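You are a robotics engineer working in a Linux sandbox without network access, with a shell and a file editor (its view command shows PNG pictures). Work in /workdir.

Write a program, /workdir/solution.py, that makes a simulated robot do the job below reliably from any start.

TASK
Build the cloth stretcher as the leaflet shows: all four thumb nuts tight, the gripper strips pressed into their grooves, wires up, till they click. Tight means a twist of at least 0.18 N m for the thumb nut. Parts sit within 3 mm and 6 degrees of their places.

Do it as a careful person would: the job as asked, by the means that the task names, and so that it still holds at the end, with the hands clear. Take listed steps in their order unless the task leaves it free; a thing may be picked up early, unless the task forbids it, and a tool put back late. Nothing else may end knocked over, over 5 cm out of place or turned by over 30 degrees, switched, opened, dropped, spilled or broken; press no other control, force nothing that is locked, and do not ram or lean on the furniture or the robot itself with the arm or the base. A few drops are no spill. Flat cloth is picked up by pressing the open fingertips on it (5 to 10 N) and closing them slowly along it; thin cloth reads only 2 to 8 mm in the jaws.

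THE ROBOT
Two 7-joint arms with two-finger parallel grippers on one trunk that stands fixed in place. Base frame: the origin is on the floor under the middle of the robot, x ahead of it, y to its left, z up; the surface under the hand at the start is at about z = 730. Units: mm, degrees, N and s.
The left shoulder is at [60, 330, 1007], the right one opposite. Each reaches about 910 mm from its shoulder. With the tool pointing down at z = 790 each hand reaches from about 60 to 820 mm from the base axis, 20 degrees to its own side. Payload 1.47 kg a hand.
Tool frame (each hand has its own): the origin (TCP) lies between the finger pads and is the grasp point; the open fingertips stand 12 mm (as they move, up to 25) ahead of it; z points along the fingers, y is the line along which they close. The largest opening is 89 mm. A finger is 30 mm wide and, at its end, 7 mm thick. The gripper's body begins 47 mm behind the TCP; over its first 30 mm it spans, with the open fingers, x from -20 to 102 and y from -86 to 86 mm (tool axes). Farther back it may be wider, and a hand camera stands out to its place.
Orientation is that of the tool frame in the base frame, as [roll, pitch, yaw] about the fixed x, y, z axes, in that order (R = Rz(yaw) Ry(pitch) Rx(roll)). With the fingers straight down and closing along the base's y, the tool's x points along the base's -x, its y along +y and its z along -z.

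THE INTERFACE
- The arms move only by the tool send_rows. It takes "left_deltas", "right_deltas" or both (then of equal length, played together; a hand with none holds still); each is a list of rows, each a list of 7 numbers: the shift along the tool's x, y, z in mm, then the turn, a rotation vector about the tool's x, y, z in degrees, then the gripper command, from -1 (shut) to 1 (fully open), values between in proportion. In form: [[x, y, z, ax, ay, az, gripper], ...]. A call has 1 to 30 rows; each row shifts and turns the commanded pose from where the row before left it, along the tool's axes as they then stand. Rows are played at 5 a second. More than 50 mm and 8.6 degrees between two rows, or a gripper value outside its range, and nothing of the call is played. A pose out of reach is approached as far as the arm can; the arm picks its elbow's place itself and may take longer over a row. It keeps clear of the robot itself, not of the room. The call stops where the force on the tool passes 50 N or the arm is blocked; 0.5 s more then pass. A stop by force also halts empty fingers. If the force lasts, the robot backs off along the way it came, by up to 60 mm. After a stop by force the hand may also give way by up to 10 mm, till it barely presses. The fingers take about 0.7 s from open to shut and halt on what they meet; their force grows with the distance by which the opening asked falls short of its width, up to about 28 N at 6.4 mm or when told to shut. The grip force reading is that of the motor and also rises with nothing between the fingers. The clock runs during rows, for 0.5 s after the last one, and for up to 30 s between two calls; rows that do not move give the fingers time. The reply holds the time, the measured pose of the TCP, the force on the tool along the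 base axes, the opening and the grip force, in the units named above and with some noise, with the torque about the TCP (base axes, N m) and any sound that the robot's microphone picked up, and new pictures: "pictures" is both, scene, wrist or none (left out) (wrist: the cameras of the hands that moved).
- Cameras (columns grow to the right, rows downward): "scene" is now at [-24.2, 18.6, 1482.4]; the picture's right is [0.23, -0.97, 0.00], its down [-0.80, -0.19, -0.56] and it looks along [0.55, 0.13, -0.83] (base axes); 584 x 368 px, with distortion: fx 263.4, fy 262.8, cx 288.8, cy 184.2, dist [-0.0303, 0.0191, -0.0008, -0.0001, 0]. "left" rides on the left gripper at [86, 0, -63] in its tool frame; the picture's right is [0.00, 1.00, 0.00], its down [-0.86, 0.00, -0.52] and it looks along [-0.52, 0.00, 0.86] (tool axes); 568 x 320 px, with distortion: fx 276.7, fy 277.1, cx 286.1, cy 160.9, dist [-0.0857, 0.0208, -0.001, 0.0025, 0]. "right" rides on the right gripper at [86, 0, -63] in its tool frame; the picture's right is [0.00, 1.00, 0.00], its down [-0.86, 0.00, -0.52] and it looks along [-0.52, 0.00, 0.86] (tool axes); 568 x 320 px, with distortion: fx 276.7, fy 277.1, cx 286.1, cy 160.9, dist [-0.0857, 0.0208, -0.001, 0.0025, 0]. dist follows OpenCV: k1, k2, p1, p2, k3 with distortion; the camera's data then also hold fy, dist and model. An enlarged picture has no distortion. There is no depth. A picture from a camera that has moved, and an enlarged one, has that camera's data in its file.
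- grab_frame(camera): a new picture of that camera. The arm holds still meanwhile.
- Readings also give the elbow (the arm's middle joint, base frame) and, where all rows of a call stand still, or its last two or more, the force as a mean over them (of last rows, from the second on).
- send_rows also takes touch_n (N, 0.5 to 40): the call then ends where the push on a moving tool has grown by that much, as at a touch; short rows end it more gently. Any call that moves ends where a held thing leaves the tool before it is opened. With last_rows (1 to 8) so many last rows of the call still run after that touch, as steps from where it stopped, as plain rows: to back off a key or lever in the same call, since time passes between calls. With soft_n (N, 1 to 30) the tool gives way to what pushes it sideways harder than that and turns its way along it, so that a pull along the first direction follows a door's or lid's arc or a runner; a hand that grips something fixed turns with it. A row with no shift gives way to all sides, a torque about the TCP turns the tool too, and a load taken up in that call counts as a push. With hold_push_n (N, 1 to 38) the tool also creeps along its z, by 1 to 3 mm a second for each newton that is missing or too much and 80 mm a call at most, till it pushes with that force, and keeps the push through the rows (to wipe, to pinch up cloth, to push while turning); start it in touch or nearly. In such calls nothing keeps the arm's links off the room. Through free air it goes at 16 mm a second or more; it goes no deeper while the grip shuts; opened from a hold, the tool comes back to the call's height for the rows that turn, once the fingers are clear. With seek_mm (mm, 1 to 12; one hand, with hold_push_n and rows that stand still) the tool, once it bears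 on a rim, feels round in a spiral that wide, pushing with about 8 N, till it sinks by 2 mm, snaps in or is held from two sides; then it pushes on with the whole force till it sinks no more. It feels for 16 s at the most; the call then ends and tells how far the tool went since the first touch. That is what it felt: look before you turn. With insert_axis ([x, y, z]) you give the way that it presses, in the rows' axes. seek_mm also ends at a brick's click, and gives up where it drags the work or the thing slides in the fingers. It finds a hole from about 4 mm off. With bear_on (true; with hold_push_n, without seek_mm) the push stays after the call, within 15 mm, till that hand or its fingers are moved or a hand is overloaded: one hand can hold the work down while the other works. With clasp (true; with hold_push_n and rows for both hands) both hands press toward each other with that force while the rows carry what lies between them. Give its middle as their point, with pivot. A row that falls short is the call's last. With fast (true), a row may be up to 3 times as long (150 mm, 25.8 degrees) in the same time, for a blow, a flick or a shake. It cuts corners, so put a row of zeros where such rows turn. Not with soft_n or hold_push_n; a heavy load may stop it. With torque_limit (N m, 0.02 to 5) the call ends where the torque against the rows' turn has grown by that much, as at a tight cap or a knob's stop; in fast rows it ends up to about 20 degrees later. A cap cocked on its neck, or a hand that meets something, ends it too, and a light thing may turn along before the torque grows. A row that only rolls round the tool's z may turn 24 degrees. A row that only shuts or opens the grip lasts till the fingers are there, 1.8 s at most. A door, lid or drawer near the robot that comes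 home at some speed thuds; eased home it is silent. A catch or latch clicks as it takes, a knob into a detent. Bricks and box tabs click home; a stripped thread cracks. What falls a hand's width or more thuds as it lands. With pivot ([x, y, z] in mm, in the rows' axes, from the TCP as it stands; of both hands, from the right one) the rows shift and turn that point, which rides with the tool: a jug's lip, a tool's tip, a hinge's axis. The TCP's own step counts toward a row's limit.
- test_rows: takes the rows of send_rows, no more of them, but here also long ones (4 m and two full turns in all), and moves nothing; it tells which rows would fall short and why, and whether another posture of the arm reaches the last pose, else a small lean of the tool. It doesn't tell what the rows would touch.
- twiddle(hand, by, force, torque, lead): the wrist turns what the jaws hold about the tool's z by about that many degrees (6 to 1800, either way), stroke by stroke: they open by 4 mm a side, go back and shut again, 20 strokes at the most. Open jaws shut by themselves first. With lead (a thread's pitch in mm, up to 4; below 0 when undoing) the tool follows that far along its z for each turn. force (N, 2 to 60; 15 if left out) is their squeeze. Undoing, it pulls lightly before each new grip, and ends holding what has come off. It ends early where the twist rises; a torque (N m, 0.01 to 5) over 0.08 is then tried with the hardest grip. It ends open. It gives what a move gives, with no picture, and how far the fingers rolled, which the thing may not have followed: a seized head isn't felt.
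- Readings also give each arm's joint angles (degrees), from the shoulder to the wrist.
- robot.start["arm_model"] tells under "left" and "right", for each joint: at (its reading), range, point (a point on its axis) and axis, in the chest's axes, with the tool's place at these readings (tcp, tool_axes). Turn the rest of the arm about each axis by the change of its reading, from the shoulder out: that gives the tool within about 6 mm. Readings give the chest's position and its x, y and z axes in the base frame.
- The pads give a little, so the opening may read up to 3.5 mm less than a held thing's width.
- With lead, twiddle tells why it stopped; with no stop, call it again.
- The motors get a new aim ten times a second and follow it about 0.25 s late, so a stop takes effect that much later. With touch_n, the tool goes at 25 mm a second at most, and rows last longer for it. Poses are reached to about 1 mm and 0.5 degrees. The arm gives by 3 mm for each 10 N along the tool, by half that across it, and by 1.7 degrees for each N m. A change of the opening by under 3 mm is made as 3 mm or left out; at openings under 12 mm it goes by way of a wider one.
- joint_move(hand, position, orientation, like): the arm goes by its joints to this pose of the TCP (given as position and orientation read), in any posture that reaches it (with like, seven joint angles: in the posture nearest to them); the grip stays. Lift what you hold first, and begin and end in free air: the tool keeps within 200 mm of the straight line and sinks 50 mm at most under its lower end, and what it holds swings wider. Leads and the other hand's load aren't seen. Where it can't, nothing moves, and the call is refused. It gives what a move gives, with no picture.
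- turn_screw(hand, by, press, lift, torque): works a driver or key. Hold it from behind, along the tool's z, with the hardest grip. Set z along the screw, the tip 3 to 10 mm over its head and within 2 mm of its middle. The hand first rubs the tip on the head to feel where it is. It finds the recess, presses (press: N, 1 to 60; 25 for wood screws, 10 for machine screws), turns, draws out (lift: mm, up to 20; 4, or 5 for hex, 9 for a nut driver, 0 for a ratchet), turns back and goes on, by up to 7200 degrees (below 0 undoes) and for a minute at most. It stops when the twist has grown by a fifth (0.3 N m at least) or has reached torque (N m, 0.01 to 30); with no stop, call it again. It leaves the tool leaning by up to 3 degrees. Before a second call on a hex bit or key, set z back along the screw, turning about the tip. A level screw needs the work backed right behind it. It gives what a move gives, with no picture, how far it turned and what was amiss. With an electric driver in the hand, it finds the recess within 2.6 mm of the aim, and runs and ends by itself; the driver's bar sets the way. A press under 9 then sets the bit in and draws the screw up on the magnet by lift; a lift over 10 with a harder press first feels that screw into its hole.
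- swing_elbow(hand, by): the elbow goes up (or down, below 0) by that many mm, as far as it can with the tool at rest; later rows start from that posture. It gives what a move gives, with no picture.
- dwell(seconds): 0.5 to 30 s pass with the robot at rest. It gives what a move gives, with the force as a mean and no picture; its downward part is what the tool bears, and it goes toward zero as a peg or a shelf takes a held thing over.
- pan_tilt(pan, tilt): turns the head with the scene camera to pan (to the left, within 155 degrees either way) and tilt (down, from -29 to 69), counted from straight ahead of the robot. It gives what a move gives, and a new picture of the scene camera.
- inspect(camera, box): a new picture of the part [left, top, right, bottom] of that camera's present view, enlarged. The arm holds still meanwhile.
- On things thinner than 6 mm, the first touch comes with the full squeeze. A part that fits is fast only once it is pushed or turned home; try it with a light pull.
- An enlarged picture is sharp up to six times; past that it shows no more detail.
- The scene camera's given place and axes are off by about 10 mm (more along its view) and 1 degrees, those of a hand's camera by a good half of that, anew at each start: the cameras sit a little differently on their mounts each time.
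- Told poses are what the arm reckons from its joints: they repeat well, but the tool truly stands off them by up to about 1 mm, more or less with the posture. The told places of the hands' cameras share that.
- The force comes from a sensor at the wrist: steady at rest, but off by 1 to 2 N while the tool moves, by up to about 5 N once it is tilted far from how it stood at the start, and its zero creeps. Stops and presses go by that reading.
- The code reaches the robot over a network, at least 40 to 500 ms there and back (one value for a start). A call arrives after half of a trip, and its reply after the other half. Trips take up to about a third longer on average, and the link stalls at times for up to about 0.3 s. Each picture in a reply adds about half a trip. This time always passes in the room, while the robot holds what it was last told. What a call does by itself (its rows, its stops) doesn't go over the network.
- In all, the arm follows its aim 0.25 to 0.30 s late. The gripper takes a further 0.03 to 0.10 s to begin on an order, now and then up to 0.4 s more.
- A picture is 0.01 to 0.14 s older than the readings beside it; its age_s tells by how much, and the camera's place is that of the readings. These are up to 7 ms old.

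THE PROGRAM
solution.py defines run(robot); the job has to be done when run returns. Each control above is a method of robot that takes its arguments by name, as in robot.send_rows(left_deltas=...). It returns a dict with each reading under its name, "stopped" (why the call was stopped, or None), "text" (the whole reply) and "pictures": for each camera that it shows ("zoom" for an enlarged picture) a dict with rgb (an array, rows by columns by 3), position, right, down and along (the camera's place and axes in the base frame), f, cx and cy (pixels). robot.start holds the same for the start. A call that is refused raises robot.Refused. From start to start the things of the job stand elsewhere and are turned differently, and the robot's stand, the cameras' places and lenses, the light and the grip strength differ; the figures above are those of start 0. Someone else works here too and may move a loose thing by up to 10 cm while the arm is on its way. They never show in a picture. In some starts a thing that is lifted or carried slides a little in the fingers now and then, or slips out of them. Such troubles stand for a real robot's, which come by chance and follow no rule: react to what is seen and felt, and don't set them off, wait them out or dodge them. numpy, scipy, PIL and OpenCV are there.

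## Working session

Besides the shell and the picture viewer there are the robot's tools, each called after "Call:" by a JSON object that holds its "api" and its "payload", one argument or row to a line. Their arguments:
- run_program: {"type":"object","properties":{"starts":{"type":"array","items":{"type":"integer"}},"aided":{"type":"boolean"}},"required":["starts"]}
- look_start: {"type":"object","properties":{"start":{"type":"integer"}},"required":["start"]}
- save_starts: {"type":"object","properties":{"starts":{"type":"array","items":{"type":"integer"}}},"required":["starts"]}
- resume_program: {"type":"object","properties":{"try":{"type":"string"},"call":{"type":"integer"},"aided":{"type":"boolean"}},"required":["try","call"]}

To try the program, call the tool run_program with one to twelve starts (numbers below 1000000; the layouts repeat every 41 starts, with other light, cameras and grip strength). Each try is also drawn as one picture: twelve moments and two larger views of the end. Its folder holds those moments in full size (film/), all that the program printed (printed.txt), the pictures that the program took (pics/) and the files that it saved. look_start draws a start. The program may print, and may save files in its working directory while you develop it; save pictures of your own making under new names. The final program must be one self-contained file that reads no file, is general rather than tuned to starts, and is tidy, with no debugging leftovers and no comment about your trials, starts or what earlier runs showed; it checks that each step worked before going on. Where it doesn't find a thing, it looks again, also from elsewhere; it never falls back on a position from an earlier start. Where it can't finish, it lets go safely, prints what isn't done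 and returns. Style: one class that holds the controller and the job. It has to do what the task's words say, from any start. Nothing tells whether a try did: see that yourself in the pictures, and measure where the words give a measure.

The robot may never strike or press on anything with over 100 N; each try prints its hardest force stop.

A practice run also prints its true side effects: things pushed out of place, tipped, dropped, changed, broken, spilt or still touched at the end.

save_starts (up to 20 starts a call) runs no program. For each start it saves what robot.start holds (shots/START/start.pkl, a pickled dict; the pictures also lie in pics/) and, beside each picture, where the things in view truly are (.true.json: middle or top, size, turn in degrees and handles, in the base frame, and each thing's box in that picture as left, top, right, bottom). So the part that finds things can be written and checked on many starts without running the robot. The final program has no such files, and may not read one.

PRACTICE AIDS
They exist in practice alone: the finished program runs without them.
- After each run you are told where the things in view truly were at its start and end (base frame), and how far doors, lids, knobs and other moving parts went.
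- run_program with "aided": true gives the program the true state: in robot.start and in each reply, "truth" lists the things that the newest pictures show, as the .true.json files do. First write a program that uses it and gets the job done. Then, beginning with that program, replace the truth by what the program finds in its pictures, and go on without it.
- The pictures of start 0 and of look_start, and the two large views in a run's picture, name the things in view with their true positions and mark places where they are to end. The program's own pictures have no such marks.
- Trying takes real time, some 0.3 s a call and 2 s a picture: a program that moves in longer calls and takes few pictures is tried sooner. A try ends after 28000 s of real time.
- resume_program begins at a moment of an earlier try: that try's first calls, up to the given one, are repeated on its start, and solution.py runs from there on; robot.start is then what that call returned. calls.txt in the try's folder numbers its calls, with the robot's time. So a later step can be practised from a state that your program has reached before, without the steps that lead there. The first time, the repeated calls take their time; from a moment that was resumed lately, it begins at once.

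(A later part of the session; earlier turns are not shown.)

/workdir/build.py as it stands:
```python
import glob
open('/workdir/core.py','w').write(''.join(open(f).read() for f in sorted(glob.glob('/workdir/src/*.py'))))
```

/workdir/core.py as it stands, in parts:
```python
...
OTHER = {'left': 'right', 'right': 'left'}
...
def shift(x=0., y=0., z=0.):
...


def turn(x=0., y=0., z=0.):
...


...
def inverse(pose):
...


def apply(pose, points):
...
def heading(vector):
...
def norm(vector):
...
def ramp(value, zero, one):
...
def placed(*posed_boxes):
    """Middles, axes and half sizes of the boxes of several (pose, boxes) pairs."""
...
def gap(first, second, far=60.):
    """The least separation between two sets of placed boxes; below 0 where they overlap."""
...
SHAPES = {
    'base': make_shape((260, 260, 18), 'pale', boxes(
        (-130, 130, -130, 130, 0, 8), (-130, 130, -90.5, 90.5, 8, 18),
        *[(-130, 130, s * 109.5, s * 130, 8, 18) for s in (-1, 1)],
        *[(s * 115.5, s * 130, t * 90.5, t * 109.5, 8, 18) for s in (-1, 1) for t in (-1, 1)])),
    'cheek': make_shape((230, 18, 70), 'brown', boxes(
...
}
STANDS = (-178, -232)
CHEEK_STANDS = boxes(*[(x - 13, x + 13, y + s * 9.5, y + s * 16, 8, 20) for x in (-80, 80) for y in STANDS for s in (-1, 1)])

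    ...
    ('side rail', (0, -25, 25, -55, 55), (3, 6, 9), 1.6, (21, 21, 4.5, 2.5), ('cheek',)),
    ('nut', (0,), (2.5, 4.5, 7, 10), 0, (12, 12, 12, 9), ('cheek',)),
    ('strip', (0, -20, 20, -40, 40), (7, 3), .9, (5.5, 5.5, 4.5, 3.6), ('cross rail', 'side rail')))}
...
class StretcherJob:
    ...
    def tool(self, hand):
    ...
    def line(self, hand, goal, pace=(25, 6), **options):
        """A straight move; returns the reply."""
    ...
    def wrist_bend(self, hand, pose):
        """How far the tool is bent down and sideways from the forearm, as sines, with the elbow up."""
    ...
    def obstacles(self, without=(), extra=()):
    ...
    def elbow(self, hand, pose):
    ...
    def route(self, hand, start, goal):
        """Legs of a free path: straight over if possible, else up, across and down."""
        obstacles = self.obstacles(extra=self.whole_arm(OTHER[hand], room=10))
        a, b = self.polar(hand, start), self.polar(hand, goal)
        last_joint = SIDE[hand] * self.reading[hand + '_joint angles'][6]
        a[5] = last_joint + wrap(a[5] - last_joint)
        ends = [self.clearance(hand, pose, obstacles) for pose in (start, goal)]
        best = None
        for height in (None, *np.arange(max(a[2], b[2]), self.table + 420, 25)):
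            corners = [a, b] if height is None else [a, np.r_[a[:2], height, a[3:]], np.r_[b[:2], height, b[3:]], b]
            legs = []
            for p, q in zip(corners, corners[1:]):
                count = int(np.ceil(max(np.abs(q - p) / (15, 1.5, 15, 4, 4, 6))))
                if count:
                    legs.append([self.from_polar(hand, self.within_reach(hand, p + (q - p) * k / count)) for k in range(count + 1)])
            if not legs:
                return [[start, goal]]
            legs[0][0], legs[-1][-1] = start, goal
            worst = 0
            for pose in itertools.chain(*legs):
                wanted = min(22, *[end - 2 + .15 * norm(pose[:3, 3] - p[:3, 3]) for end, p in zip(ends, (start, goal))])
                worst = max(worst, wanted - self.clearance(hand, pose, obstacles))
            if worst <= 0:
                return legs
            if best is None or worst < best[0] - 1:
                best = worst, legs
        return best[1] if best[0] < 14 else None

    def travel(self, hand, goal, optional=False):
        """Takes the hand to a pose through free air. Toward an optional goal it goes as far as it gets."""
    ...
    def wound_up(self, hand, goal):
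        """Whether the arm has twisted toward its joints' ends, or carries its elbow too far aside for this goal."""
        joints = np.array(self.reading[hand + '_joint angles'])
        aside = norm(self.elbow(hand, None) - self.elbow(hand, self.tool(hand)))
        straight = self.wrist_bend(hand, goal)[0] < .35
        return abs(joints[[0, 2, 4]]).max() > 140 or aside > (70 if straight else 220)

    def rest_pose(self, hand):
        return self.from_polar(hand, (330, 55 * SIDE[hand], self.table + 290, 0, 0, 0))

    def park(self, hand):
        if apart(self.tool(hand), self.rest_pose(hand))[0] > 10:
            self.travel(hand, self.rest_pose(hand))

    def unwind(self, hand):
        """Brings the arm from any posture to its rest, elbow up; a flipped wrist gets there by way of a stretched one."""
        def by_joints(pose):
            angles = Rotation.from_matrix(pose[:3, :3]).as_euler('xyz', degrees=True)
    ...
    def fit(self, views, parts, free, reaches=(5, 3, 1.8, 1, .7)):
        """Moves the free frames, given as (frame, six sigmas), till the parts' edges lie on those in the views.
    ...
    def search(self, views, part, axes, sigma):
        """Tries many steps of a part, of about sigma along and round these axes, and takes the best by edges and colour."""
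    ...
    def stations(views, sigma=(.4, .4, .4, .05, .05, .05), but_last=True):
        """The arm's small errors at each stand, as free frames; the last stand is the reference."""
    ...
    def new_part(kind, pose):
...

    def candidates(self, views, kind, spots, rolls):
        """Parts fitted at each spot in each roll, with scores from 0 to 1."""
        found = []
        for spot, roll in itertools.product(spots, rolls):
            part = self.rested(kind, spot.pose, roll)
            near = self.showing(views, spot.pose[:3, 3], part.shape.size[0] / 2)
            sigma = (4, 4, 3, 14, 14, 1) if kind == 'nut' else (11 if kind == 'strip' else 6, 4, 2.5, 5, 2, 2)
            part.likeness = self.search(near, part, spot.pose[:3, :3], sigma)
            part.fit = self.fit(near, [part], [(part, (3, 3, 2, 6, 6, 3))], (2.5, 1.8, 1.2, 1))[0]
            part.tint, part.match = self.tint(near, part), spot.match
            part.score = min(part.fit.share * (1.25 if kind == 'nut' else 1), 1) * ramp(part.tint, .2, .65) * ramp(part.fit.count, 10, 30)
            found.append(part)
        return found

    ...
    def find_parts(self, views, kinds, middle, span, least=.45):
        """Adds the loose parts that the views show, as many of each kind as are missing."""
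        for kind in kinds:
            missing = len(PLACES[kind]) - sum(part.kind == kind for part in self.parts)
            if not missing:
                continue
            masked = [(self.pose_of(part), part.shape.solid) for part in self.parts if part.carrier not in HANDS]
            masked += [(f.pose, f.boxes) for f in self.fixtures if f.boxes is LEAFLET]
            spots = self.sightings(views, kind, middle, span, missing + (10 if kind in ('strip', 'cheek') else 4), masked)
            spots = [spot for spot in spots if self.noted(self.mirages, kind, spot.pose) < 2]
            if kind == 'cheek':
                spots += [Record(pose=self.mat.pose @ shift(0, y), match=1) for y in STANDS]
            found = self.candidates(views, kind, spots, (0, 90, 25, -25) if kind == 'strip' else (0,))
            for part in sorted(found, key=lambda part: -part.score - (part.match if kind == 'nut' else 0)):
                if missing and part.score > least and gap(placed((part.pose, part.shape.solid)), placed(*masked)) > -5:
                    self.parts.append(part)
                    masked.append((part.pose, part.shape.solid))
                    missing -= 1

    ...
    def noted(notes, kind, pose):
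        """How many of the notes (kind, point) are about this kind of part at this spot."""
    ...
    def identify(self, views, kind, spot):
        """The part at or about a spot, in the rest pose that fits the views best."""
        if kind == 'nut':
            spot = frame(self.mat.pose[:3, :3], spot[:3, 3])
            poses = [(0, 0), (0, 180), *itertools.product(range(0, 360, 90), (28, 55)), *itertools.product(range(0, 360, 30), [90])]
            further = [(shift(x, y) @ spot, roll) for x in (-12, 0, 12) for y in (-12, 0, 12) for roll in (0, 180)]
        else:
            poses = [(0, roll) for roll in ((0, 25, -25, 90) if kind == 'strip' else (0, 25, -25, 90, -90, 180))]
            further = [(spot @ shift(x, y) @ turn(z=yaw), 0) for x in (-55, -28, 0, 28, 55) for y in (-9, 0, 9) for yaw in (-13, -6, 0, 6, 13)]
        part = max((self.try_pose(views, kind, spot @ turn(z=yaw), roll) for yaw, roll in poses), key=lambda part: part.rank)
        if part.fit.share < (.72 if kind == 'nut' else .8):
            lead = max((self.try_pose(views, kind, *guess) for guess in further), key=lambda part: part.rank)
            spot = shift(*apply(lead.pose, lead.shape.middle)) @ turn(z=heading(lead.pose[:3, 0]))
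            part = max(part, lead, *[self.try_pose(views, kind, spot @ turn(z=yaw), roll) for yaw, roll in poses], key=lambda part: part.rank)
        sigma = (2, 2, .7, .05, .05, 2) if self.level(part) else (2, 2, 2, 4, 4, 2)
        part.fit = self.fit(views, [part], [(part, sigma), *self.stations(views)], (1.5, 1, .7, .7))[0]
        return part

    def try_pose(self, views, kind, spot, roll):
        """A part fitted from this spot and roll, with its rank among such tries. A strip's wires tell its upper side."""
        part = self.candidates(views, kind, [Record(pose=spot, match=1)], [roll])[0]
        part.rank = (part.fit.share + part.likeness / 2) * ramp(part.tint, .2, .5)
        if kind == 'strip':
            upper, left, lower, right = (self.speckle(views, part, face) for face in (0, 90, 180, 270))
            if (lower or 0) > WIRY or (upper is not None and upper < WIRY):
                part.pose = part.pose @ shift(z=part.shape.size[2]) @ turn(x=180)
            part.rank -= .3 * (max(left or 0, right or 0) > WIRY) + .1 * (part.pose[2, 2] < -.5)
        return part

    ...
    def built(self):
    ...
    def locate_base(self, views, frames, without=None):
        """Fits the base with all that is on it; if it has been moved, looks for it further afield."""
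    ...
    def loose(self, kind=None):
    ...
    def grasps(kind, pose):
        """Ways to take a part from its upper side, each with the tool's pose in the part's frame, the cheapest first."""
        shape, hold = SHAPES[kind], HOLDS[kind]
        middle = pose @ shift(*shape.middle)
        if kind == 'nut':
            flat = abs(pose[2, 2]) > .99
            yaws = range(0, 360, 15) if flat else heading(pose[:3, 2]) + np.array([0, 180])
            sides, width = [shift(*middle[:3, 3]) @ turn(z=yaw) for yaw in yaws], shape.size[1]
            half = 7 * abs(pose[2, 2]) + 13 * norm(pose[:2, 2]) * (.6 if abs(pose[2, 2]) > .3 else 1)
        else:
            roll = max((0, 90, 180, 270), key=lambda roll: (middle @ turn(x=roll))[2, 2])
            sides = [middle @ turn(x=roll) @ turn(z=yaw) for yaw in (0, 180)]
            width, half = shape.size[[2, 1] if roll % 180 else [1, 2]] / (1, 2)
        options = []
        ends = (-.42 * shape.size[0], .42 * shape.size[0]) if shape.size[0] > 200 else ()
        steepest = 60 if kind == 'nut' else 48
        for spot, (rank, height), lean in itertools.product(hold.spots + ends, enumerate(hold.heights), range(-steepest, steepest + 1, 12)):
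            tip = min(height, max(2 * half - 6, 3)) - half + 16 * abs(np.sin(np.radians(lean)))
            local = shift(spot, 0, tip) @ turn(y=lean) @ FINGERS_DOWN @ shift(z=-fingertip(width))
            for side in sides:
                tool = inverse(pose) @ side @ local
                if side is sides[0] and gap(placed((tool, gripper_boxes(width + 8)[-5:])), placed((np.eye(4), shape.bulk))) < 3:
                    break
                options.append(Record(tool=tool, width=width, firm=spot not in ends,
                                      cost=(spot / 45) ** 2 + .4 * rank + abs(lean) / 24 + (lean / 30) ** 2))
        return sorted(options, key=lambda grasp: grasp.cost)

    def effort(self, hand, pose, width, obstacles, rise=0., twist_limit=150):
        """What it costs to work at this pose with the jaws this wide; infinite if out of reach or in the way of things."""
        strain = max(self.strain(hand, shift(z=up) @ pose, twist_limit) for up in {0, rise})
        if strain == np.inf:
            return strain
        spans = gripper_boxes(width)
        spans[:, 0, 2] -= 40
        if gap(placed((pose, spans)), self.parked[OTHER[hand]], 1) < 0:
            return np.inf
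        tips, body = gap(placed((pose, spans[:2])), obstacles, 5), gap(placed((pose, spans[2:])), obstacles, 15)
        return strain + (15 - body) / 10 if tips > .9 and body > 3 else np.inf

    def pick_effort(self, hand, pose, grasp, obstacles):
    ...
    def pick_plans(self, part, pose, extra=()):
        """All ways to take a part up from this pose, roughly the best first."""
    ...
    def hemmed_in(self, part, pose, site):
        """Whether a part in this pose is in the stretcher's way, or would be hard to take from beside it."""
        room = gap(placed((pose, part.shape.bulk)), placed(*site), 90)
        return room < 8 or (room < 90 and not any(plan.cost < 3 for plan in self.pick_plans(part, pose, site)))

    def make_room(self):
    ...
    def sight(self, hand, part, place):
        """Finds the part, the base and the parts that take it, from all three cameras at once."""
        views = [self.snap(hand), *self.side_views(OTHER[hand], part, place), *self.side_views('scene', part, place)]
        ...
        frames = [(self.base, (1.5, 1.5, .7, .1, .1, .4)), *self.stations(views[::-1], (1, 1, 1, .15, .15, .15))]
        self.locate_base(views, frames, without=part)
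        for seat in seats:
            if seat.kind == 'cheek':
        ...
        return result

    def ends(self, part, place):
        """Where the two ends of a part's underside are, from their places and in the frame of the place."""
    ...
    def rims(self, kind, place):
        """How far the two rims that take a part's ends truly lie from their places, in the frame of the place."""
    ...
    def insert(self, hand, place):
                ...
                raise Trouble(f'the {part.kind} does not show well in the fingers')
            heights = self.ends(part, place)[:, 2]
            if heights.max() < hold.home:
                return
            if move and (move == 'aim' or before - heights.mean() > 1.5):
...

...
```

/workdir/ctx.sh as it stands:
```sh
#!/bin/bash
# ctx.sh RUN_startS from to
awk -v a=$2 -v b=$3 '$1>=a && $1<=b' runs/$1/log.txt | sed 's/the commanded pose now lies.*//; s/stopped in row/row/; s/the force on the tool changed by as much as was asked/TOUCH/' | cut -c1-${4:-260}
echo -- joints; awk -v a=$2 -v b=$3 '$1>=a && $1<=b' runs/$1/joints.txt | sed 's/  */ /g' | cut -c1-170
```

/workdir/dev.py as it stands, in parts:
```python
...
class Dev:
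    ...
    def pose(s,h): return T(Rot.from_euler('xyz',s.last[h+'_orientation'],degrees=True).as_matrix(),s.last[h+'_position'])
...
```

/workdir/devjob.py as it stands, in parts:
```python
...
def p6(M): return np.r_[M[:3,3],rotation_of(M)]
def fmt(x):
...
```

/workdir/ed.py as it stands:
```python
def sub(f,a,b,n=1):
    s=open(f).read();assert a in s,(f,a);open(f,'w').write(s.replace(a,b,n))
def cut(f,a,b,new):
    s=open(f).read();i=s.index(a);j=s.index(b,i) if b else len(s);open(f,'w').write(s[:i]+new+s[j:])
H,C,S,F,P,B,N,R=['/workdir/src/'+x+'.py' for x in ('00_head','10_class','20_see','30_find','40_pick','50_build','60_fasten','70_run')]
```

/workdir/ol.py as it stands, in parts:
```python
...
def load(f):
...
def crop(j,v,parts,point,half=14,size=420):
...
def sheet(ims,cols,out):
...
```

```bash
cd /workdir && ./ctx.sh 027_start1 255 285 | head -12; awk '$1>=250 && $1<=256' runs/027_start1/res.txt; sed -n '250,256p' runs/027_start1/calls.txt | cut -c1-300;  ./ctx.sh 027_start9 85 125; ./ctx.sh 027_start9 700 760
```

```text
255 t358 TROUBLE the fingers met something beside the side rail
267 t362 seated? side rail {share=0.62 count=301} 0.31
267 t362 seated? side rail {share=0.51 count=379} 0.30
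267 t362 stock 5.40 si[425 269]0.98 si[309 216]0.97 st[ 458 -353]0.99 st[ 524 -393]0.99 st[ 639 -538]0.93 st[ 356 -556]0.75 nu[ 261 -331]1.00 nu[ 286 -272]1.00 nu[ 280 -164]1.00 nu[ 286 -414]1.00 3
267 t362 room cpu 0.14
267 t362 ADD side rail cpu 47.07 real 303.64
271 t374 identify {kind=side rail pose=[307.75 217.42 737.5   -0.01   0.    90.44] tint=0.96} {share=0.82 count=608} tilt 0.00
271 t374 take side rail {hand=right grasp={tool=[  0.    -0.    30.15 180.     0.     0.  ] cost=0.40} opening=50.00 cost=0.40}
279 t390 feel {share=0.95 count=98} moved [-0.28 -0. 0.03 -0. 0.06 0. ]
279 t390 taken w 36.00
281 t398 watch [ 465.18 -18.12 1014. -21.03 -4.73 88.82]
285 t398 sight {share=0.98 count=577} part [ 0.16 -0.08 -0.1 0.21 0.31 0.01] base [-0.58 -0.34 0.01] ends [[ 0.14 -0.05 32.52] [ 0.13 0.48 34.53]] tilt -0.17 0.04 sh 0.99 0.94 0.97 0.89 0.93 0.95
250.00 0.00 0.00 -0.10 -0.30 0.00 0.00 0.00 -0.10 -0.20 -0.10 0.02 -0.01 -0.01
251.00 1.00 0.14 -0.23 0.90 -0.20 -0.00 -0.10 -0.20 0.10 0.00 -0.03 -0.02 0.00
253.00 0.00 0.35 -1.06 1.06 -0.34 -0.09 -0.09 -0.10 -0.20 0.50 0.04 -0.01 0.00
255.00 0.00 0.75 0.66 0.86 0.26 0.01 0.41 0.30 0.00 -0.30 0.01 0.06 0.00
256.00 0.00 0.20 0.10 -0.10 0.20 0.06 0.13 0.30 0.30 0.30 -0.05 0.05 0.00
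250 350.7 s send_rows
251 353.2 s send_rows
252 353.3 s grab_frame
253 354.8 s send_rows
254 356.4 s send_rows
255 357.9 s send_rows
256 358.7 s send_rows
86 t146 feel {share=0.79 count=97} moved [-0.22 0.04 -0.24 0. 0.01 0. ]
86 t146 taken w 26.00
86 t146 put_down left [ 499.35 -209.54  736.43   -0.      0.    -90.5 ]
88 t150 feel {share=0.85 count=97} moved [-0.14 0.15 -0.15 0.03 0.02 0. ]
90 t154  > send_rows {'touch_n': 3} row 6 (left hand): TOUCH; 
92 t157 aside True
93 t164 UNWIND right (87.60 34.20 -150.20 134.90 16.80 76.20 -16.00)
100 t177 identify {kind=nut pose=[ 762.04 -125.3   736.69    0.      0.     -0.8 ] tint=0.93} {share=0.85 count=176} tilt 0.00
100 t177 ASIDE nut
100 t177 way_down cpu 0.08
100 t177 take nut {hand=right grasp={tool=[  0.26 -18.39  30.95 -98.07 -99.44 -43.66] cost=4.56} opening=40.00 cost=6.49}
107 t192 TROUBLE the fingers did not close well on the nut
119 t198 seated? cheek {share=0.34 count=337} 0.00
119 t198 seated? cheek {share=0.67 count=398} 0.00
119 t198 stock 7.68 ch[ 599 -143]0.95 ch[601 -89]0.94 si[576 419]0.99 si[454 418]0.98 br[605 271]1.00 cr[825 424]0.98 cr[650 438]0.97 st[ 448 -185]0.98 st[ 687 -199]0.98 st[ 636 -254]0.95 st[847 372]0.59 nu[ 499 -211]1.00 nu[ 767 -117]0.85 3
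119 t198 room cpu 0.29
119 t198 ADD cheek cpu 43.12 real 168.24
123 t216 identify {kind=cheek pose=[602.16 -88.98 736.91  -0.    -0.01  -0.45] tint=0.89} {share=0.82 count=553} tilt 0.01
123 t216 take cheek {hand=right grasp={tool=[ 26.    0.   59.9 180.    0.    0. ] cost=0.33} opening=32.00 cost=1.15}
-- joints
87 left [ 53.9 59. -5.5 57.5 4.9 63.5 -41.4] 1113.1 [695.49 -50.83 783.55 0. 0.01 -39.73] 9 [0.9 0. ]
93 left [ -8.9 -37.5 -35.9 134.8 -21.4 77.8 20.9] 1265.1 [ 330. 55. 1018.47 0. 0. -0. ] 129 [ 0.96 -0. ]
97 right [ 2.9 48.2 21.8 74.2 -27.6 45.6 31.8] 1166.0 [722.13 16.86 847.61 -3.89 -16.67 -16.11] 48 [ 0.67 -0.07]
99 right [-16.4 60.8 39.7 63.3 -8.2 53.4 14. ] 1114.1 [728.66 12.51 837.98 25.78 -12.89 -19.64] 61 [0.71 0.46]
101 right [-26.7 80.7 61.8 52.8 -14.1 64.3 -88.8] 1030.1 [716.87 11.71 804.44 47. -9.74 78.29] 69 [0.62 0.74]
110 right [-114.2 -45. 43.7 133.8 29.6 82.7 -28.9] 1241.3 [ 330. -55. 1018.47 0. 0. 0. ] 184 [ 0.96 -0. ]
120 left [ 45.3 26.2 -20.4 92.6 44.6 52.2 -79.8] 1248.1 [656. -35.33 954.87 -22.86 -20.84 -47.88] 41 [ 0.6 -0.43]
122 left [ 68.8 38.2 -53.1 85.5 39.1 66.6 92.3] 1218.0 [632.19 -31.91 939.03 -4.82 -7.4 115.01] 101 [ 0.85 -0.09]
124 left [ 17.4 -54.3 -49.6 132.4 -38.3 89.8 37.9] 1206.2 [ 330. 55. 1018.47 0. 0. -0. ] 244 [ 0.96 -0. ]
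125 right [-114.8 -54.5 117.2 84.5 49.7 71.8 -3.3] 1157.0 [617.03 22.98 851.81 -0. -0. -23.43] 148 [ 0.84 -0. ]
700 t1619 sight {share=0.94 count=176} part [-0.2 0.02 0.15 -0.05 -0.22 0.01] base [ 0.36 0.01 -0.04] ends [[0.12 0.18 1.66] [0.12 1.21 2.2 ]] tilt 3.96 0.00 sh 0.84 0.49 0.75 0.70 0.98 0.86 0.67 0.92 0.75 0.00 0.00 0.51
705 t1624 sight {share=0.99 count=239} part [-0.09 -0.5 1.12 -0.02 0.48 0.14] base [ 0.2 -0.34 0.04] ends [[0.1 0.33 0.54] [0.09 0.68 1.7 ]] tilt 3.96 0.00 sh 0.92 0.38 0.84 0.66 0.95 0.86 0.88 0.92 0.86 0.00 0.74 0.67 0.99
705 t1624 confirm {share=0.99 count=239} [[0.1 0.33 0.54] [0.09 0.68 1.7 ]]
705 t1624 PRESS
709 t1630 sight {share=0.89 count=114} part [-0.17 -0.03 0.27 -0.2 0.07 0.21] base [-0.07 0.08 0.04] ends [[0.27 0.11 0.72] [0.26 0.96 2.06]] tilt 3.96 0.00 sh 0.99 0.00 0.88 0.77 0.99 0.94 0.90 0.85 0.89 0.00 0.81 0.00 0.89
709 t1630 confirm {share=0.89 count=114} [[0.27 0.11 0.72] [0.26 0.96 2.06]]
711 t1634  > send_rows {'touch_n': 4} row 6 (left hand): TOUCH; 
718 t1645  > send_rows {} heard: snap
718 t1645 pressed snap [-3.8 3.7 21.6 0.1 0.21 -0.02] [ 0.34 -0.84 2.07]
722 t1648 sight {share=0.90 count=187} part [-0.21 -0.1 -0.05 -0.3 -0.2 -0.18] base [-0.31 0.12 -0.1 ] ends [[0.48 0.43 0.91] [0.48 0.85 1.77]] tilt 3.96 0.00 sh 1.00 0.00 0.91 0.63 0.98 0.88 0.80 0.96 0.85 0.00 0.81 0.00 0.90
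722 t1648 confirm {share=0.90 count=187} [[0.48 0.43 0.91] [0.48 0.85 1.77]]
722 t1648 room cpu 0.00
722 t1648 ADD strip cpu 157.05 real 1242.58
726 t1654 identify {kind=strip pose=[ 410.87 -193.77  730.97  -66.47  -70.06   70.34] tint=0.89} {share=0.60 count=201} tilt 88.56
726 t1654 ASIDE strip
726 t1654 ROLL
726 t1654 take strip {hand=right grasp={tool=[ 45.17 -26.63   6.5  -89.64  -9.42   9.42] cost=1.45} opening=20.00 cost=3.33}
729 t1668 TROUBLE the strip is no longer where it was
741 t1673 seated? strip {share=0.52 count=90} 0.28
741 t1673 seated? strip {share=0.24 count=123} 0.47
741 t1673 seated? strip {share=0.47 count=90} 0.01
741 t1673 stock 2.83 st[ 635 -254]0.96 st[ 688 -200]0.95 3
741 t1673 room cpu 0.00
741 t1673 ADD strip cpu 167.26 real 1264.65
745 t1685 identify {kind=strip pose=[ 641.16 -255.45  737.13   -0.     -0.    168.48] tint=0.94} {share=0.80 count=176} tilt 0.00
745 t1685 take strip {hand=right grasp={tool=[   0.     -0.     31.89   -0.   -180.     -0.  ] cost=0.00} opening=30.00 cost=0.45}
752 t1695 feel {share=0.67 count=59} moved [-1.08 -0.01 0.52 -0.01 0.03 -0.05]
752 t1695 taken w 15.60
754 t1704 watch [562.01 -13.09 970.3 -26.34 16.16 57.8 ]
757 t1704 sight {share=0.79 count=246} part [ 0.23 1.34 0.2 -0.32 0.24 0.19] base [ 0.01 -2.38 0.2 ] ends [[-2.63 2.08 16.3 ] [-2.63 1.37 15.75]] tilt 3.96 0.00 sh 0.95 0.47 0.93 0.86 0.93 0.48 0.92 0.88 0.84 0.00 0.91 0.86 0.58
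760 t1711  > send_rows {'touch_n': 4} row 7 (right hand): TOUCH; 
760 t1711 insert 0 5.53 [[ 0.41 0.48 5.92] [ 0.41 -0.23 5.13]] [[ 0.51 -0. ] [ 0.51 -0.11]] [-0.3 0.6 1. -0.11 -0.03 0. ] aim
-- joints
706 right [-38.7 -30.5 -13.4 136. -6.9 73.6 6.6] 1285.0 [ 330. -55. 1018.47 0. 0. 0. ] 42 [ 0.96 -0. ]
707 left [ -0.4 46.4 52. 78.4 -37.2 72.4 52.4] 1185.8 [631.53 -33.77 896.7 -0.02 -0.33 32.62] 103 [ 0.9 -0. ]
720 left [ 0.8 46.2 50.3 77.5 -35.7 72.8 52. ] 1185.9 [631.55 -33.76 896.83 -0.01 -0.31 32.66] 99 [ 0.9 -0. ]
723 left [ 31.3 30.7 47.2 98.6 -59.6 65.6 104.7] 1241.0 [607.99 -60.41 919.75 27.57 -14.04 62.78] 93 [0.62 0.5 ]
725 left [ 16.2 52.8 54.3 68.2 -32.8 75.2 68.7] 1160.2 [655.9 -50.27 904.83 -8.67 -0.56 54.19] 97 [ 0.93 -0.15]
727 left [-91.7 -34. 29.2 135. 16.5 76.1 -15.8] 1276.0 [ 330. 55. 1018.47 0. 0. -0. ] 97 [ 0.96 -0. ]
728 right [ 12.1 6. 20.6 137.5 -15.4 44.6 -47.3] 1293.0 [394.02 29. 812.75 -8.91 6.18 62.9 ] 14 [ 0.68 -0.14]
732 right [-38.1 -30.2 -13.8 135.6 -7.3 73.7 6.8] 1286.0 [ 330. -55. 1018.47 0. 0. 0. ] 42 [ 0.96 -0. ]
742 right [ -1.4 13.6 -4.3 111.8 40.1 52.7 -97.1] 1279.0 [555.67 4.3 927.38 28. -13.53 62.97] 15 [0.6 0.51]
744 right [ 20.7 34.9 -5.5 76.5 -2.4 74.5 -64.5] 1217.2 [608.69 14.92 912.85 -5.58 5.73 66.45] 7 [ 0.96 -0.09]
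746 right [ 23.7 32.8 -19.3 98.2 13.1 51.3 10.6] 1227.1 [585.83 7.32 824.03 0. -0. -18.84] 40 [0.77 0. ]
753 right [ 42. 28.7 2.5 93.5 -1.7 57.9 -43.8] 1238.9 [593.74 44. 875.61 -0.31 0.01 44.69] 4 [ 0.85 -0.01]
754 left [-27.3 45.9 51.8 68. -6.8 94.6 64. ] 1188.0 [562.49 -13.2 970.65 -26.53 16.17 57.66] 76 [ 0.92 -0.37]
```

```bash
cd /workdir && ./ctx.sh 027_start9 830 1000 200 | grep -v "seated?\|room cpu\|^--\|right \[\|left \[" | head -40; ls runs/027_start9/ov | grep "_id_" | tail -16 | tr '\n' ' '
```

```text
830 t1804  > send_rows {'touch_n': 4} row 4 (left hand): TOUCH; 
836 t1813  > send_rows {} heard: snap
836 t1813 pressed snap [-5.2 3.2 22.7 0.09 0.29 -0.02] [0.28 0.24 2.04]
840 t1817 sight {share=0.96 count=131} part [-0.13 0.28 -0.65 -0.09 -0.47 -0.01] base [ 0.41 0.18 -0.02] ends [[-0.33 -0.36 1.08] [-0.33 -0.1 1.39]] tilt 3.96 0.00 sh 0.78 0.57 1.00 0.79 0.99 0.99 0.8
840 t1817 confirm {share=0.96 count=131} [[-0.33 -0.36 1.08] [-0.33 -0.1 1.39]]
840 t1817 ADD strip cpu 182.66 real 1385.21
850 t1821 stock 2.18 st[ 403 -222]0.47 3
850 t1821 UNWIND left (-159.80 58.10 129.70 132.60 -40.80 92.00 40.70)
857 t1839 identify {kind=strip pose=[ 411.47 -192.23  736.51  -67.97  -71.29   71.29] tint=0.91} {share=0.30 count=175} tilt 90.00
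857 t1839 TROUBLE no strip lies where one was seen
869 t1849 stock 2.45 3
869 t1849 ADD strip cpu 191.91 real 1409.10
878 t1849 stock 2.15 3
887 t1869 identify {kind=strip pose=[ 393.44 -353.39  728.34    0.     -0.     89.57] tint=0.50} {share=0.46 count=175} tilt 0.00
887 t1869 TROUBLE no strip lies where one was seen
899 t1877 stock 2.28 st[ 412 -286]0.45 3
899 t1877 ADD strip cpu 202.07 real 1431.76
899 t1877 UNWIND left (-160.00 57.50 130.10 132.30 -40.40 92.40 40.60)
907 t1898 identify {kind=strip pose=[ 397.75 -236.44  728.56    0.      0.     92.88] tint=0.55} {share=0.32 count=214} tilt 0.00
907 t1898 TROUBLE no strip lies where one was seen
919 t1907 stock 2.51 3
919 t1907 ADD strip cpu 208.50 real 1448.72
928 t1907 stock 2.32 st[ 401 -208]0.45 3
928 t1907 UNWIND left (-160.60 57.20 130.10 132.50 -40.10 91.60 40.10)
935 t1930 identify {kind=strip pose=[ 412.15 -191.06  736.59  -68.3   -70.79   70.8 ] tint=0.93} {share=0.36 count=201} tilt 90.00
935 t1930 TROUBLE no strip lies where one was seen
947 t1940 stock 2.02 st[ 413 -184]0.47 3
947 t1940 ADD strip cpu 217.36 real 1470.87
947 t1940 UNWIND left (-160.20 56.90 129.90 132.10 -39.90 92.10 40.20)
954 t1957 identify {kind=strip pose=[ 407.98 -190.71  741.23 -124.09 -130.39   -0.  ] tint=0.85} {share=0.64 count=202} tilt 180.00
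954 t1957 ASIDE strip
954 t1957 ROLL
954 t1957 take strip {hand=left grasp={tool=[  45.18    0.    -21.67   18.82    0.   -179.01] cost=1.45} opening=23.00 cost=2.86}
961 t1971 feel {share=0.38 count=36} moved [-0. 0. -0.01 0. -0. -0.01]
961 t1971 taken w 14.80
961 t1971 UNWIND left (-1.60 54.10 63.00 106.30 -57.60 46.70 -0.60)
966 t1985 feel {share=0.27 count=36} moved [ 0. -0. 0. -0. 0. -0.]
975 t2002 feel {share=0.80 count=67} moved [-3.21 0.27 1.55 0.04 -2.35 0.18]
975 t2002 way_down cpu 0.16
977 t2006 feel {share=0.73 count=67} moved [-0.02 0.12 0.04 0.01 -0. 0.04]
0745_id_0.jpg 0745_id_1.jpg 0796_id_0.jpg 0796_id_1.jpg 0857_id_0.jpg 0857_id_1.jpg 0887_id_0.jpg 0887_id_1.jpg 0907_id_0.jpg 0907_id_1.jpg 0935_id_0.jpg 0935_id_1.jpg 0954_id_0.jpg 0954_id_1.jpg 0994_id_0.jpg 0994_id_1.jpg 
```

```bash
cd /workdir && python mont.py /tmp/a.png 2 1.0 runs/027_start9/ov/{0726,0857,0935,0954}_id_*.jpg
```

```text
(no output)
```

View /tmp/a.png

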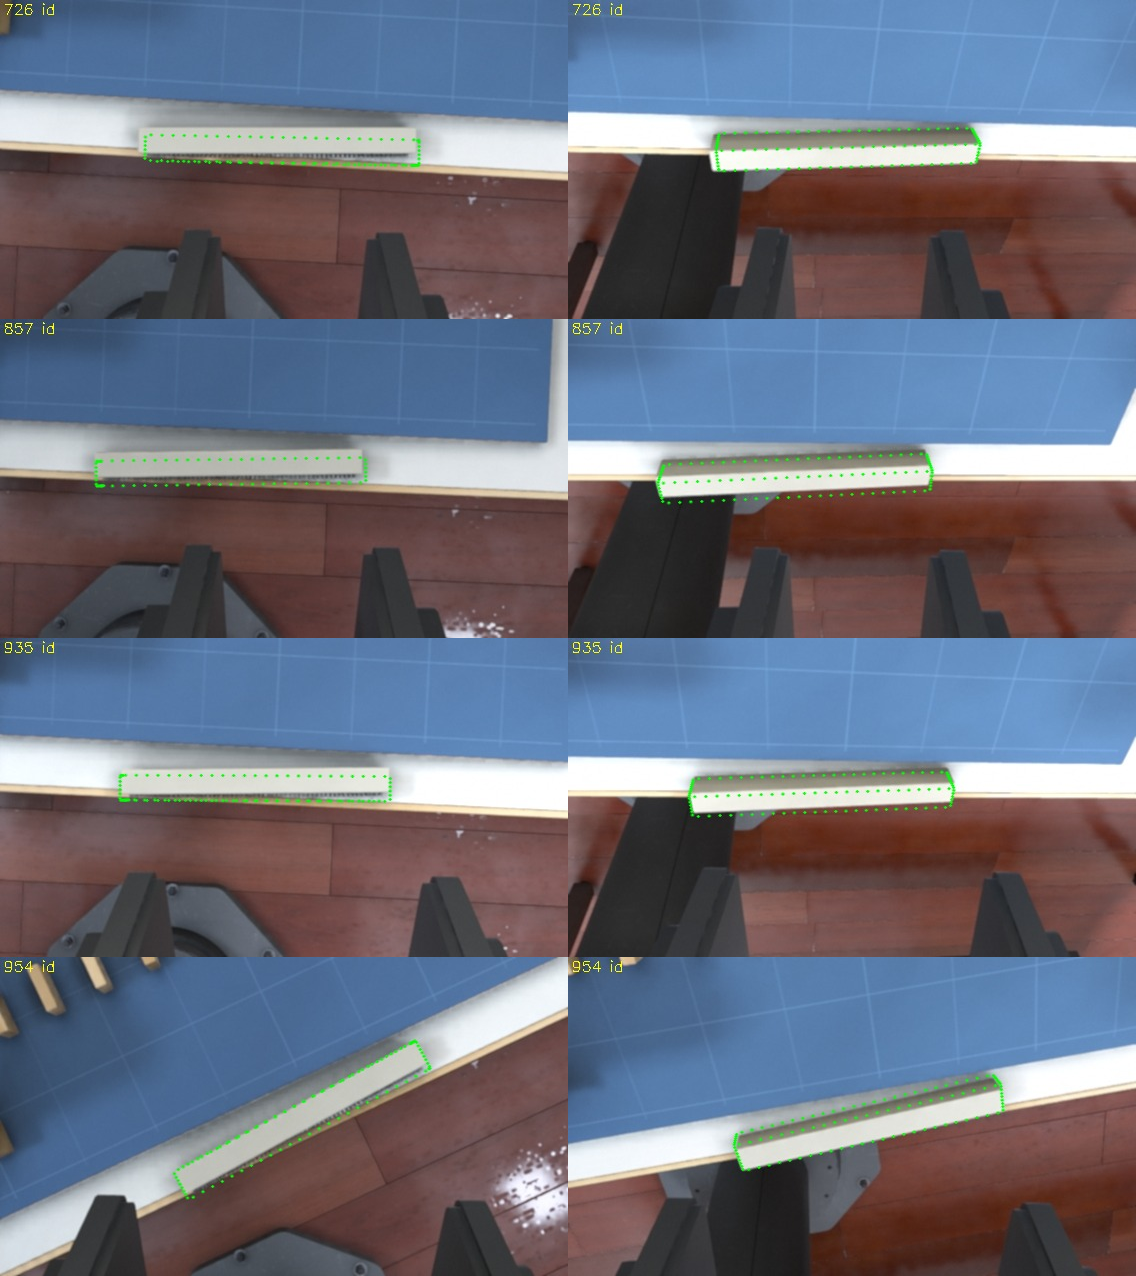

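```bash
cd /workdir && cat t11.py; cat > t13.py <<'EOF'
from ol import *
ims=[]
for n in ('0726','0857','0935','0954'):
    j,V=load(f'runs/027_start9/st/{n}_id.pkl')
    p=j.new_part('strip',shift(408,-191,j.table+8)@turn(z=93)@turn(x=-90)@shift(0,0,-6.5))
    print(n,j.table,p.pose[:3,2])
    r=j.fit(V,[p],[(p,(2,2,1,.05,.05,1)),*j.stations(V)],(2,1.5,1,.7))[0];print(fmt(r),p6(p.pose),apply(p.pose,p.shape.middle))
    for v in V: ims.append(crop(j,v,[p],apply(p.pose,(55,0,6)),half=22,size=380))
sheet(ims,4,'/tmp/a.png')
EOF
python t13.py
```

```text
from ol import *
import time
for f in sorted(glob.glob('runs/024_start8/st/*_id.pkl')):
    j,V=load(f)
    n=int(f.split('/')[-1][:4])
    l=[l for l in open('runs/024_start8/log.txt') if l.startswith(f'{n} ') and 'identify' in l][0]
    v=[float(x) for x in re.findall(r'-?\d+\.\d*',l.split('pose=')[1].split(']')[0])]
    P=shift(*v[:3])@turn(*v[3:]);spot=shift(*apply(P,SHAPES['strip'].middle))@turn(z=heading(P[:3,0]))
    t=time.time();p=j.identify(V,'strip',spot);print(n,v[:2],fmt(p),fmt(p.fit),'%.1f'%(time.time()-t))
0726 728.4698320440824 [-1.   -0.05  0.  ]
{share=0.80 count=201} [ 414.24 -190.79  735.55  -68.    -71.25   71.25] [ 407.74 -191.09  735.55]
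0857 728.4698320440824 [-1.   -0.05  0.  ]
{share=0.79 count=201} [ 414.5  -191.    735.44  -68.02  -71.21   71.21] [ 408.   -191.3   735.44]
0935 728.4698320440824 [-1.   -0.05  0.  ]
{share=0.82 count=200} [ 414.49 -191.11  735.61  -68.02  -71.21   71.21] [ 407.99 -191.41  735.61]
0954 728.4698320440824 [-1.   -0.05  0.  ]
{share=0.60 count=200} [ 414.68 -190.36  735.69  -67.97  -71.28   71.28] [ 408.19 -190.67  735.69]
```

View /tmp/a.png

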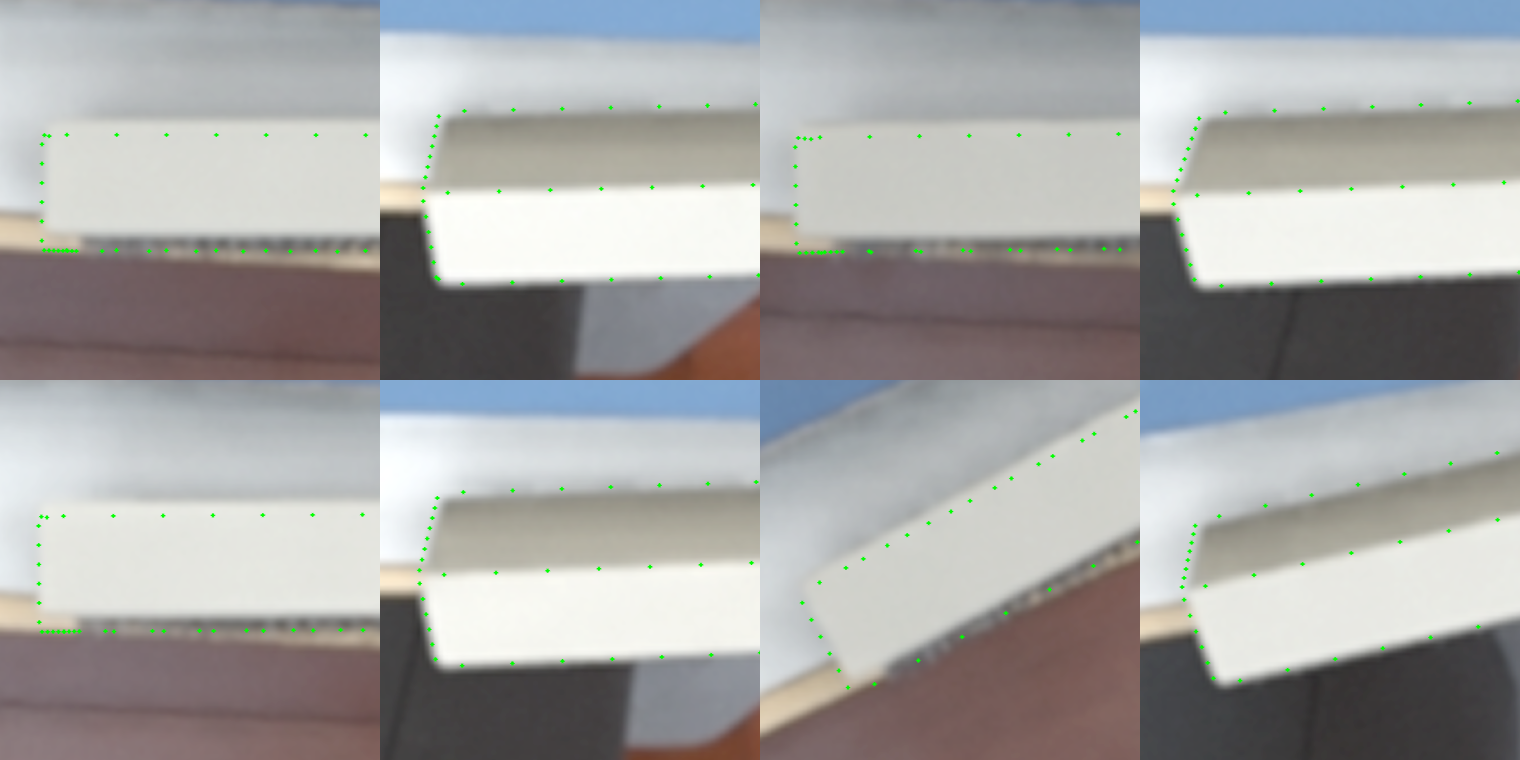

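```bash
cd /workdir && cat > e3.py <<'EOF'
from ed import *
# parking and routes
sub(C,'''        for height in (None, *np.arange(max(a[2], b[2]), self.table + 420, 25)):
''','''        higher, lower = max(a[2], b[2]), min(a[2], b[2])
        for height in (None, *np.arange(higher, self.table + 420, 25), *np.arange(higher - 25, lower, -25)):
''')
sub(C,'''        aside = norm(self.elbow(hand, None) - self.elbow(hand, self.tool(hand)))
        straight = self.wrist_bend(hand, goal)[0] < .35
        return abs(joints[[0, 2, 4]]).max() > 140 or aside > (70 if straight else 220)
''','''        straight = self.wrist_bend(hand, goal)[0] < .35
        return abs(joints[[0, 2, 4]]).max() > 140 or self.elbow_aside(hand) > (70 if straight else 220)

    def elbow_aside(self, hand):
        return norm(self.elbow(hand, None) - self.elbow(hand, self.tool(hand)))
''')
sub(C,'''            self.travel(hand, self.rest_pose(hand))

''','''            self.travel(hand, self.rest_pose(hand))
            if self.elbow_aside(hand) > 70:
                self.unwind(hand)

''')
sub(P,'''        if gap(placed((pose, spans)), self.parked[OTHER[hand]], 1) < 0:
            return np.inf
        tips, body = gap(placed((pose, spans[:2])), obstacles, 5), gap(placed((pose, spans[2:])), obstacles, 15)
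        return strain + (15 - body) / 10 if tips > .9 and body > 3 else np.inf
''','''        other = gap(placed((pose, spans)), self.parked[OTHER[hand]], 50)
        tips, body = gap(placed((pose, spans[:2])), obstacles, 5), gap(placed((pose, spans[2:])), obstacles, 15)
        return strain + (15 - body) / 10 + (50 - other) / 30 if tips > .9 and body > 3 and other > 0 else np.inf
''')
# nut grasps
sub(P,'''            local = shift(spot, 0, tip) @ turn(y=lean)''','''            ahead = 11 * np.clip(lean / 24, -1, 1) * (kind == 'nut')
            local = shift(spot - ahead, 0, tip) @ turn(y=lean)''')
# seats
sub(H,"(12, 12, 12, 9), ('cheek',)),","(12, 12, 12, 9), ('side rail',)),")
sub(B,'''        self.locate_base(views, frames, without=part)
''','''        for other in self.built():
            if other.fast and other.kind != 'nut' and not any(other is seat for seat in seats):
                other.pose = other.place
        self.locate_base(views, frames, without=part)
''')
sub(B,'''            heights = self.ends(part, place)[:, 2]
            if heights.max() < hold.home:
''','''            ends = self.ends(part, place)
            heights = ends[:, 2]
            if heights.min() < hold.depth + 2 and abs(ends - self.rims(part.kind, place))[:, :2].max() > 3.5:
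                self.line(hand, shift(z=hold.depth + 10 - heights.min()) @ self.aim[hand], (4, 2))
                move = None
                continue
            if heights.max() < hold.home:
''')
# hemmed in
sub(B,'''        return room < 8 or (room < 90 and not any(plan.cost < 3 for plan in self.pick_plans(part, pose, site)))
''','''        if not 8 < room < 90:
            return room <= 8
        enough = max(3, min((plan.cost for plan in itertools.islice(self.pick_plans(part, pose), 12)), default=np.inf) + .5)
        return enough < np.inf and not any(plan.cost < enough for plan in self.pick_plans(part, pose, site))
''')
# table front
sub(F,'''            spots = [spot for spot in spots if self.noted(self.mirages, kind, spot.pose) < 2]
''','''            spots = [spot for spot in spots if self.noted(self.mirages, kind, spot.pose) < 2
                     and (inverse(self.mat.pose) @ spot.pose)[0, 3] > TABLE_FRONT]
''')
sub(H,"STANDS = (-178, -232)\n","TABLE_FRONT, STANDS = -205, (-178, -232)\n")
# finer identify
sub(F,"def candidates(self, views, kind, spots, rolls):","def candidates(self, views, kind, spots, rolls, flat=False):")
sub(F,'''            part.likeness = self.search(near, part, spot.pose[:3, :3], sigma)
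            part.fit = self.fit(near, [part], [(part, (3, 3, 2, 6, 6, 3))], (2.5, 1.8, 1.2, 1))[0]
''','''            part.likeness = self.search(near, part, spot.pose[:3, :3], (4, .6, .5, .1, .1, 1) if flat else sigma)
            part.fit = self.fit(near, [part], [(part, (1, 1, .7, .1, .1, 1) if flat else (3, 3, 2, 6, 6, 3))],
                                (1.2, 1) if flat else (2.5, 1.8, 1.2, 1))[0]
''')
sub(F,"def try_pose(self, views, kind, spot, roll):","def try_pose(self, views, kind, spot, roll, flat=False):")
sub(F,"[Record(pose=spot, match=1)], [roll])[0]","[Record(pose=spot, match=1)], [roll], flat)[0]")
sub(F,'''            part = max(part, lead, *[self.try_pose(views, kind, spot @ turn(z=yaw), roll) for yaw, roll in poses], key=lambda part: part.rank)
''','''            tries = [self.try_pose(views, kind, spot @ turn(z=yaw), roll) for yaw, roll in poses]
            tries += [self.try_pose(views, kind, spot @ shift(0, y), roll, True) for y in np.arange(-6, 7, 1.5) for roll in (0, 90)]
            part = max(part, lead, *tries, key=lambda part: part.rank)
''')
EOF
python e3.py && python build.py && cat > t11.py <<'EOF'
from ol import *
import time
for f in sorted(glob.glob('runs/024_start8/st/*_id.pkl'))[-7:]+[f'runs/027_start9/st/{n}_id.pkl' for n in ('0726','0857','0935','0954')]:
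    j,V=load(f)
    n=int(f.split('/')[-1][:4])
    if hasattr(j,'spot'): spot=j.spot[0]
    else:
        l=[l for l in open('runs/024_start8/log.txt') if l.startswith(f'{n} ') and 'identify' in l][0]
        v=[float(x) for x in re.findall(r'-?\d+\.\d*',l.split('pose=')[1].split(']')[0])]
        P=shift(*v[:3])@turn(*v[3:]);spot=shift(*apply(P,SHAPES['strip'].middle))@turn(z=heading(P[:3,0]))
    t=time.time();p=j.identify(V,'strip',spot);print(n,spot[:2,3],apply(p.pose,p.shape.middle),'%.1f'%heading(p.pose[:3,0]),p.pose[:3,2],fmt(p.fit),'%.2f'%p.rank,'%.1f'%(time.time()-t))
EOF
python t11.py
```

```text
1499 [ 213.5 -256.1] [ 210.85 -220.37  736.57] 88.1 [-0.  0.  1.] {share=0.95 count=158} 1.53 3.1
1697 [ 206.98 -220.11] [ 209.62 -279.51  736.49] 89.3 [ 0. -0.  1.] {share=0.77 count=150} 1.29 3.2
1824 [ 746.48 -257.72] [ 746.77 -258.08  737.95] 134.7 [ 0.71  0.7  -0.  ] {share=0.24 count=199} 0.60 2.9
1840 [ 205.16 -210.57] [ 210.57 -220.82  736.  ] 88.0 [-0. -0.  1.] {share=0.94 count=178} 1.55 3.4
1860 [ 214.7  -281.37] [ 210.74 -220.46  736.56] 88.1 [-0.  0.  1.] {share=0.99 count=112} 1.48 3.1
1876 [ 213.96 -192.08] [ 209.35 -221.21  736.44] 86.3 [ 0. -0.  1.] {share=0.81 count=133} 1.22 0.2
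1900 [ 205.47 -218.  ] [ 210.61 -220.7   736.32] 88.0 [-0. -0.  1.] {share=0.92 count=203} 1.50 3.2
726 [ 399.72 -196.56] [ 403.56 -195.98  729.73] 89.6 [-1.    0.01  0.01] {share=0.73 count=202} 1.20 3.2
857 [ 402.87 -222.49] [ 409.2  -190.63  736.89] 92.7 [-1.   -0.05 -0.  ] {share=0.88 count=200} 1.21 3.1
935 [ 401.38 -208.11] [ 407.85 -191.52  736.15] 92.6 [-1.   -0.05  0.  ] {share=0.79 count=200} 1.25 3.3
954 [ 413.   -184.35] [ 409.02 -191.66  736.93] 92.8 [-1.   -0.05 -0.  ] {share=0.88 count=200} 1.34 3.4
```

```bash
cd /workdir && cat > e4.py <<'EOF'
from ed import *
sub(F,'''        part.rank = (part.fit.share + part.likeness / 2) * ramp(part.tint, .2, .5)
''','''        sunk = -gap(placed((part.pose, part.shape.solid)), self.obstacles(self.loose()))
        part.rank = (part.fit.share + part.likeness / 2) * ramp(part.tint, .2, .5) - ramp(sunk, 2.5, 12)
''')
EOF
python e4.py && python build.py && python t11.py | tail -4
```

```text
726 [ 399.72 -196.56] [ 409.39 -224.52  736.27] 93.6 [-1.   -0.06  0.  ] {share=0.39 count=202} 0.86 3.5
857 [ 402.87 -222.49] [ 409.2  -190.63  736.89] 92.7 [-1.   -0.05 -0.  ] {share=0.88 count=200} 1.21 3.3
935 [ 401.38 -208.11] [ 407.85 -191.52  736.15] 92.6 [-1.   -0.05  0.  ] {share=0.79 count=200} 1.25 3.4
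954 [ 413.   -184.35] [ 409.02 -191.66  736.93] 92.8 [-1.   -0.05 -0.  ] {share=0.88 count=200} 1.34 3.3
```

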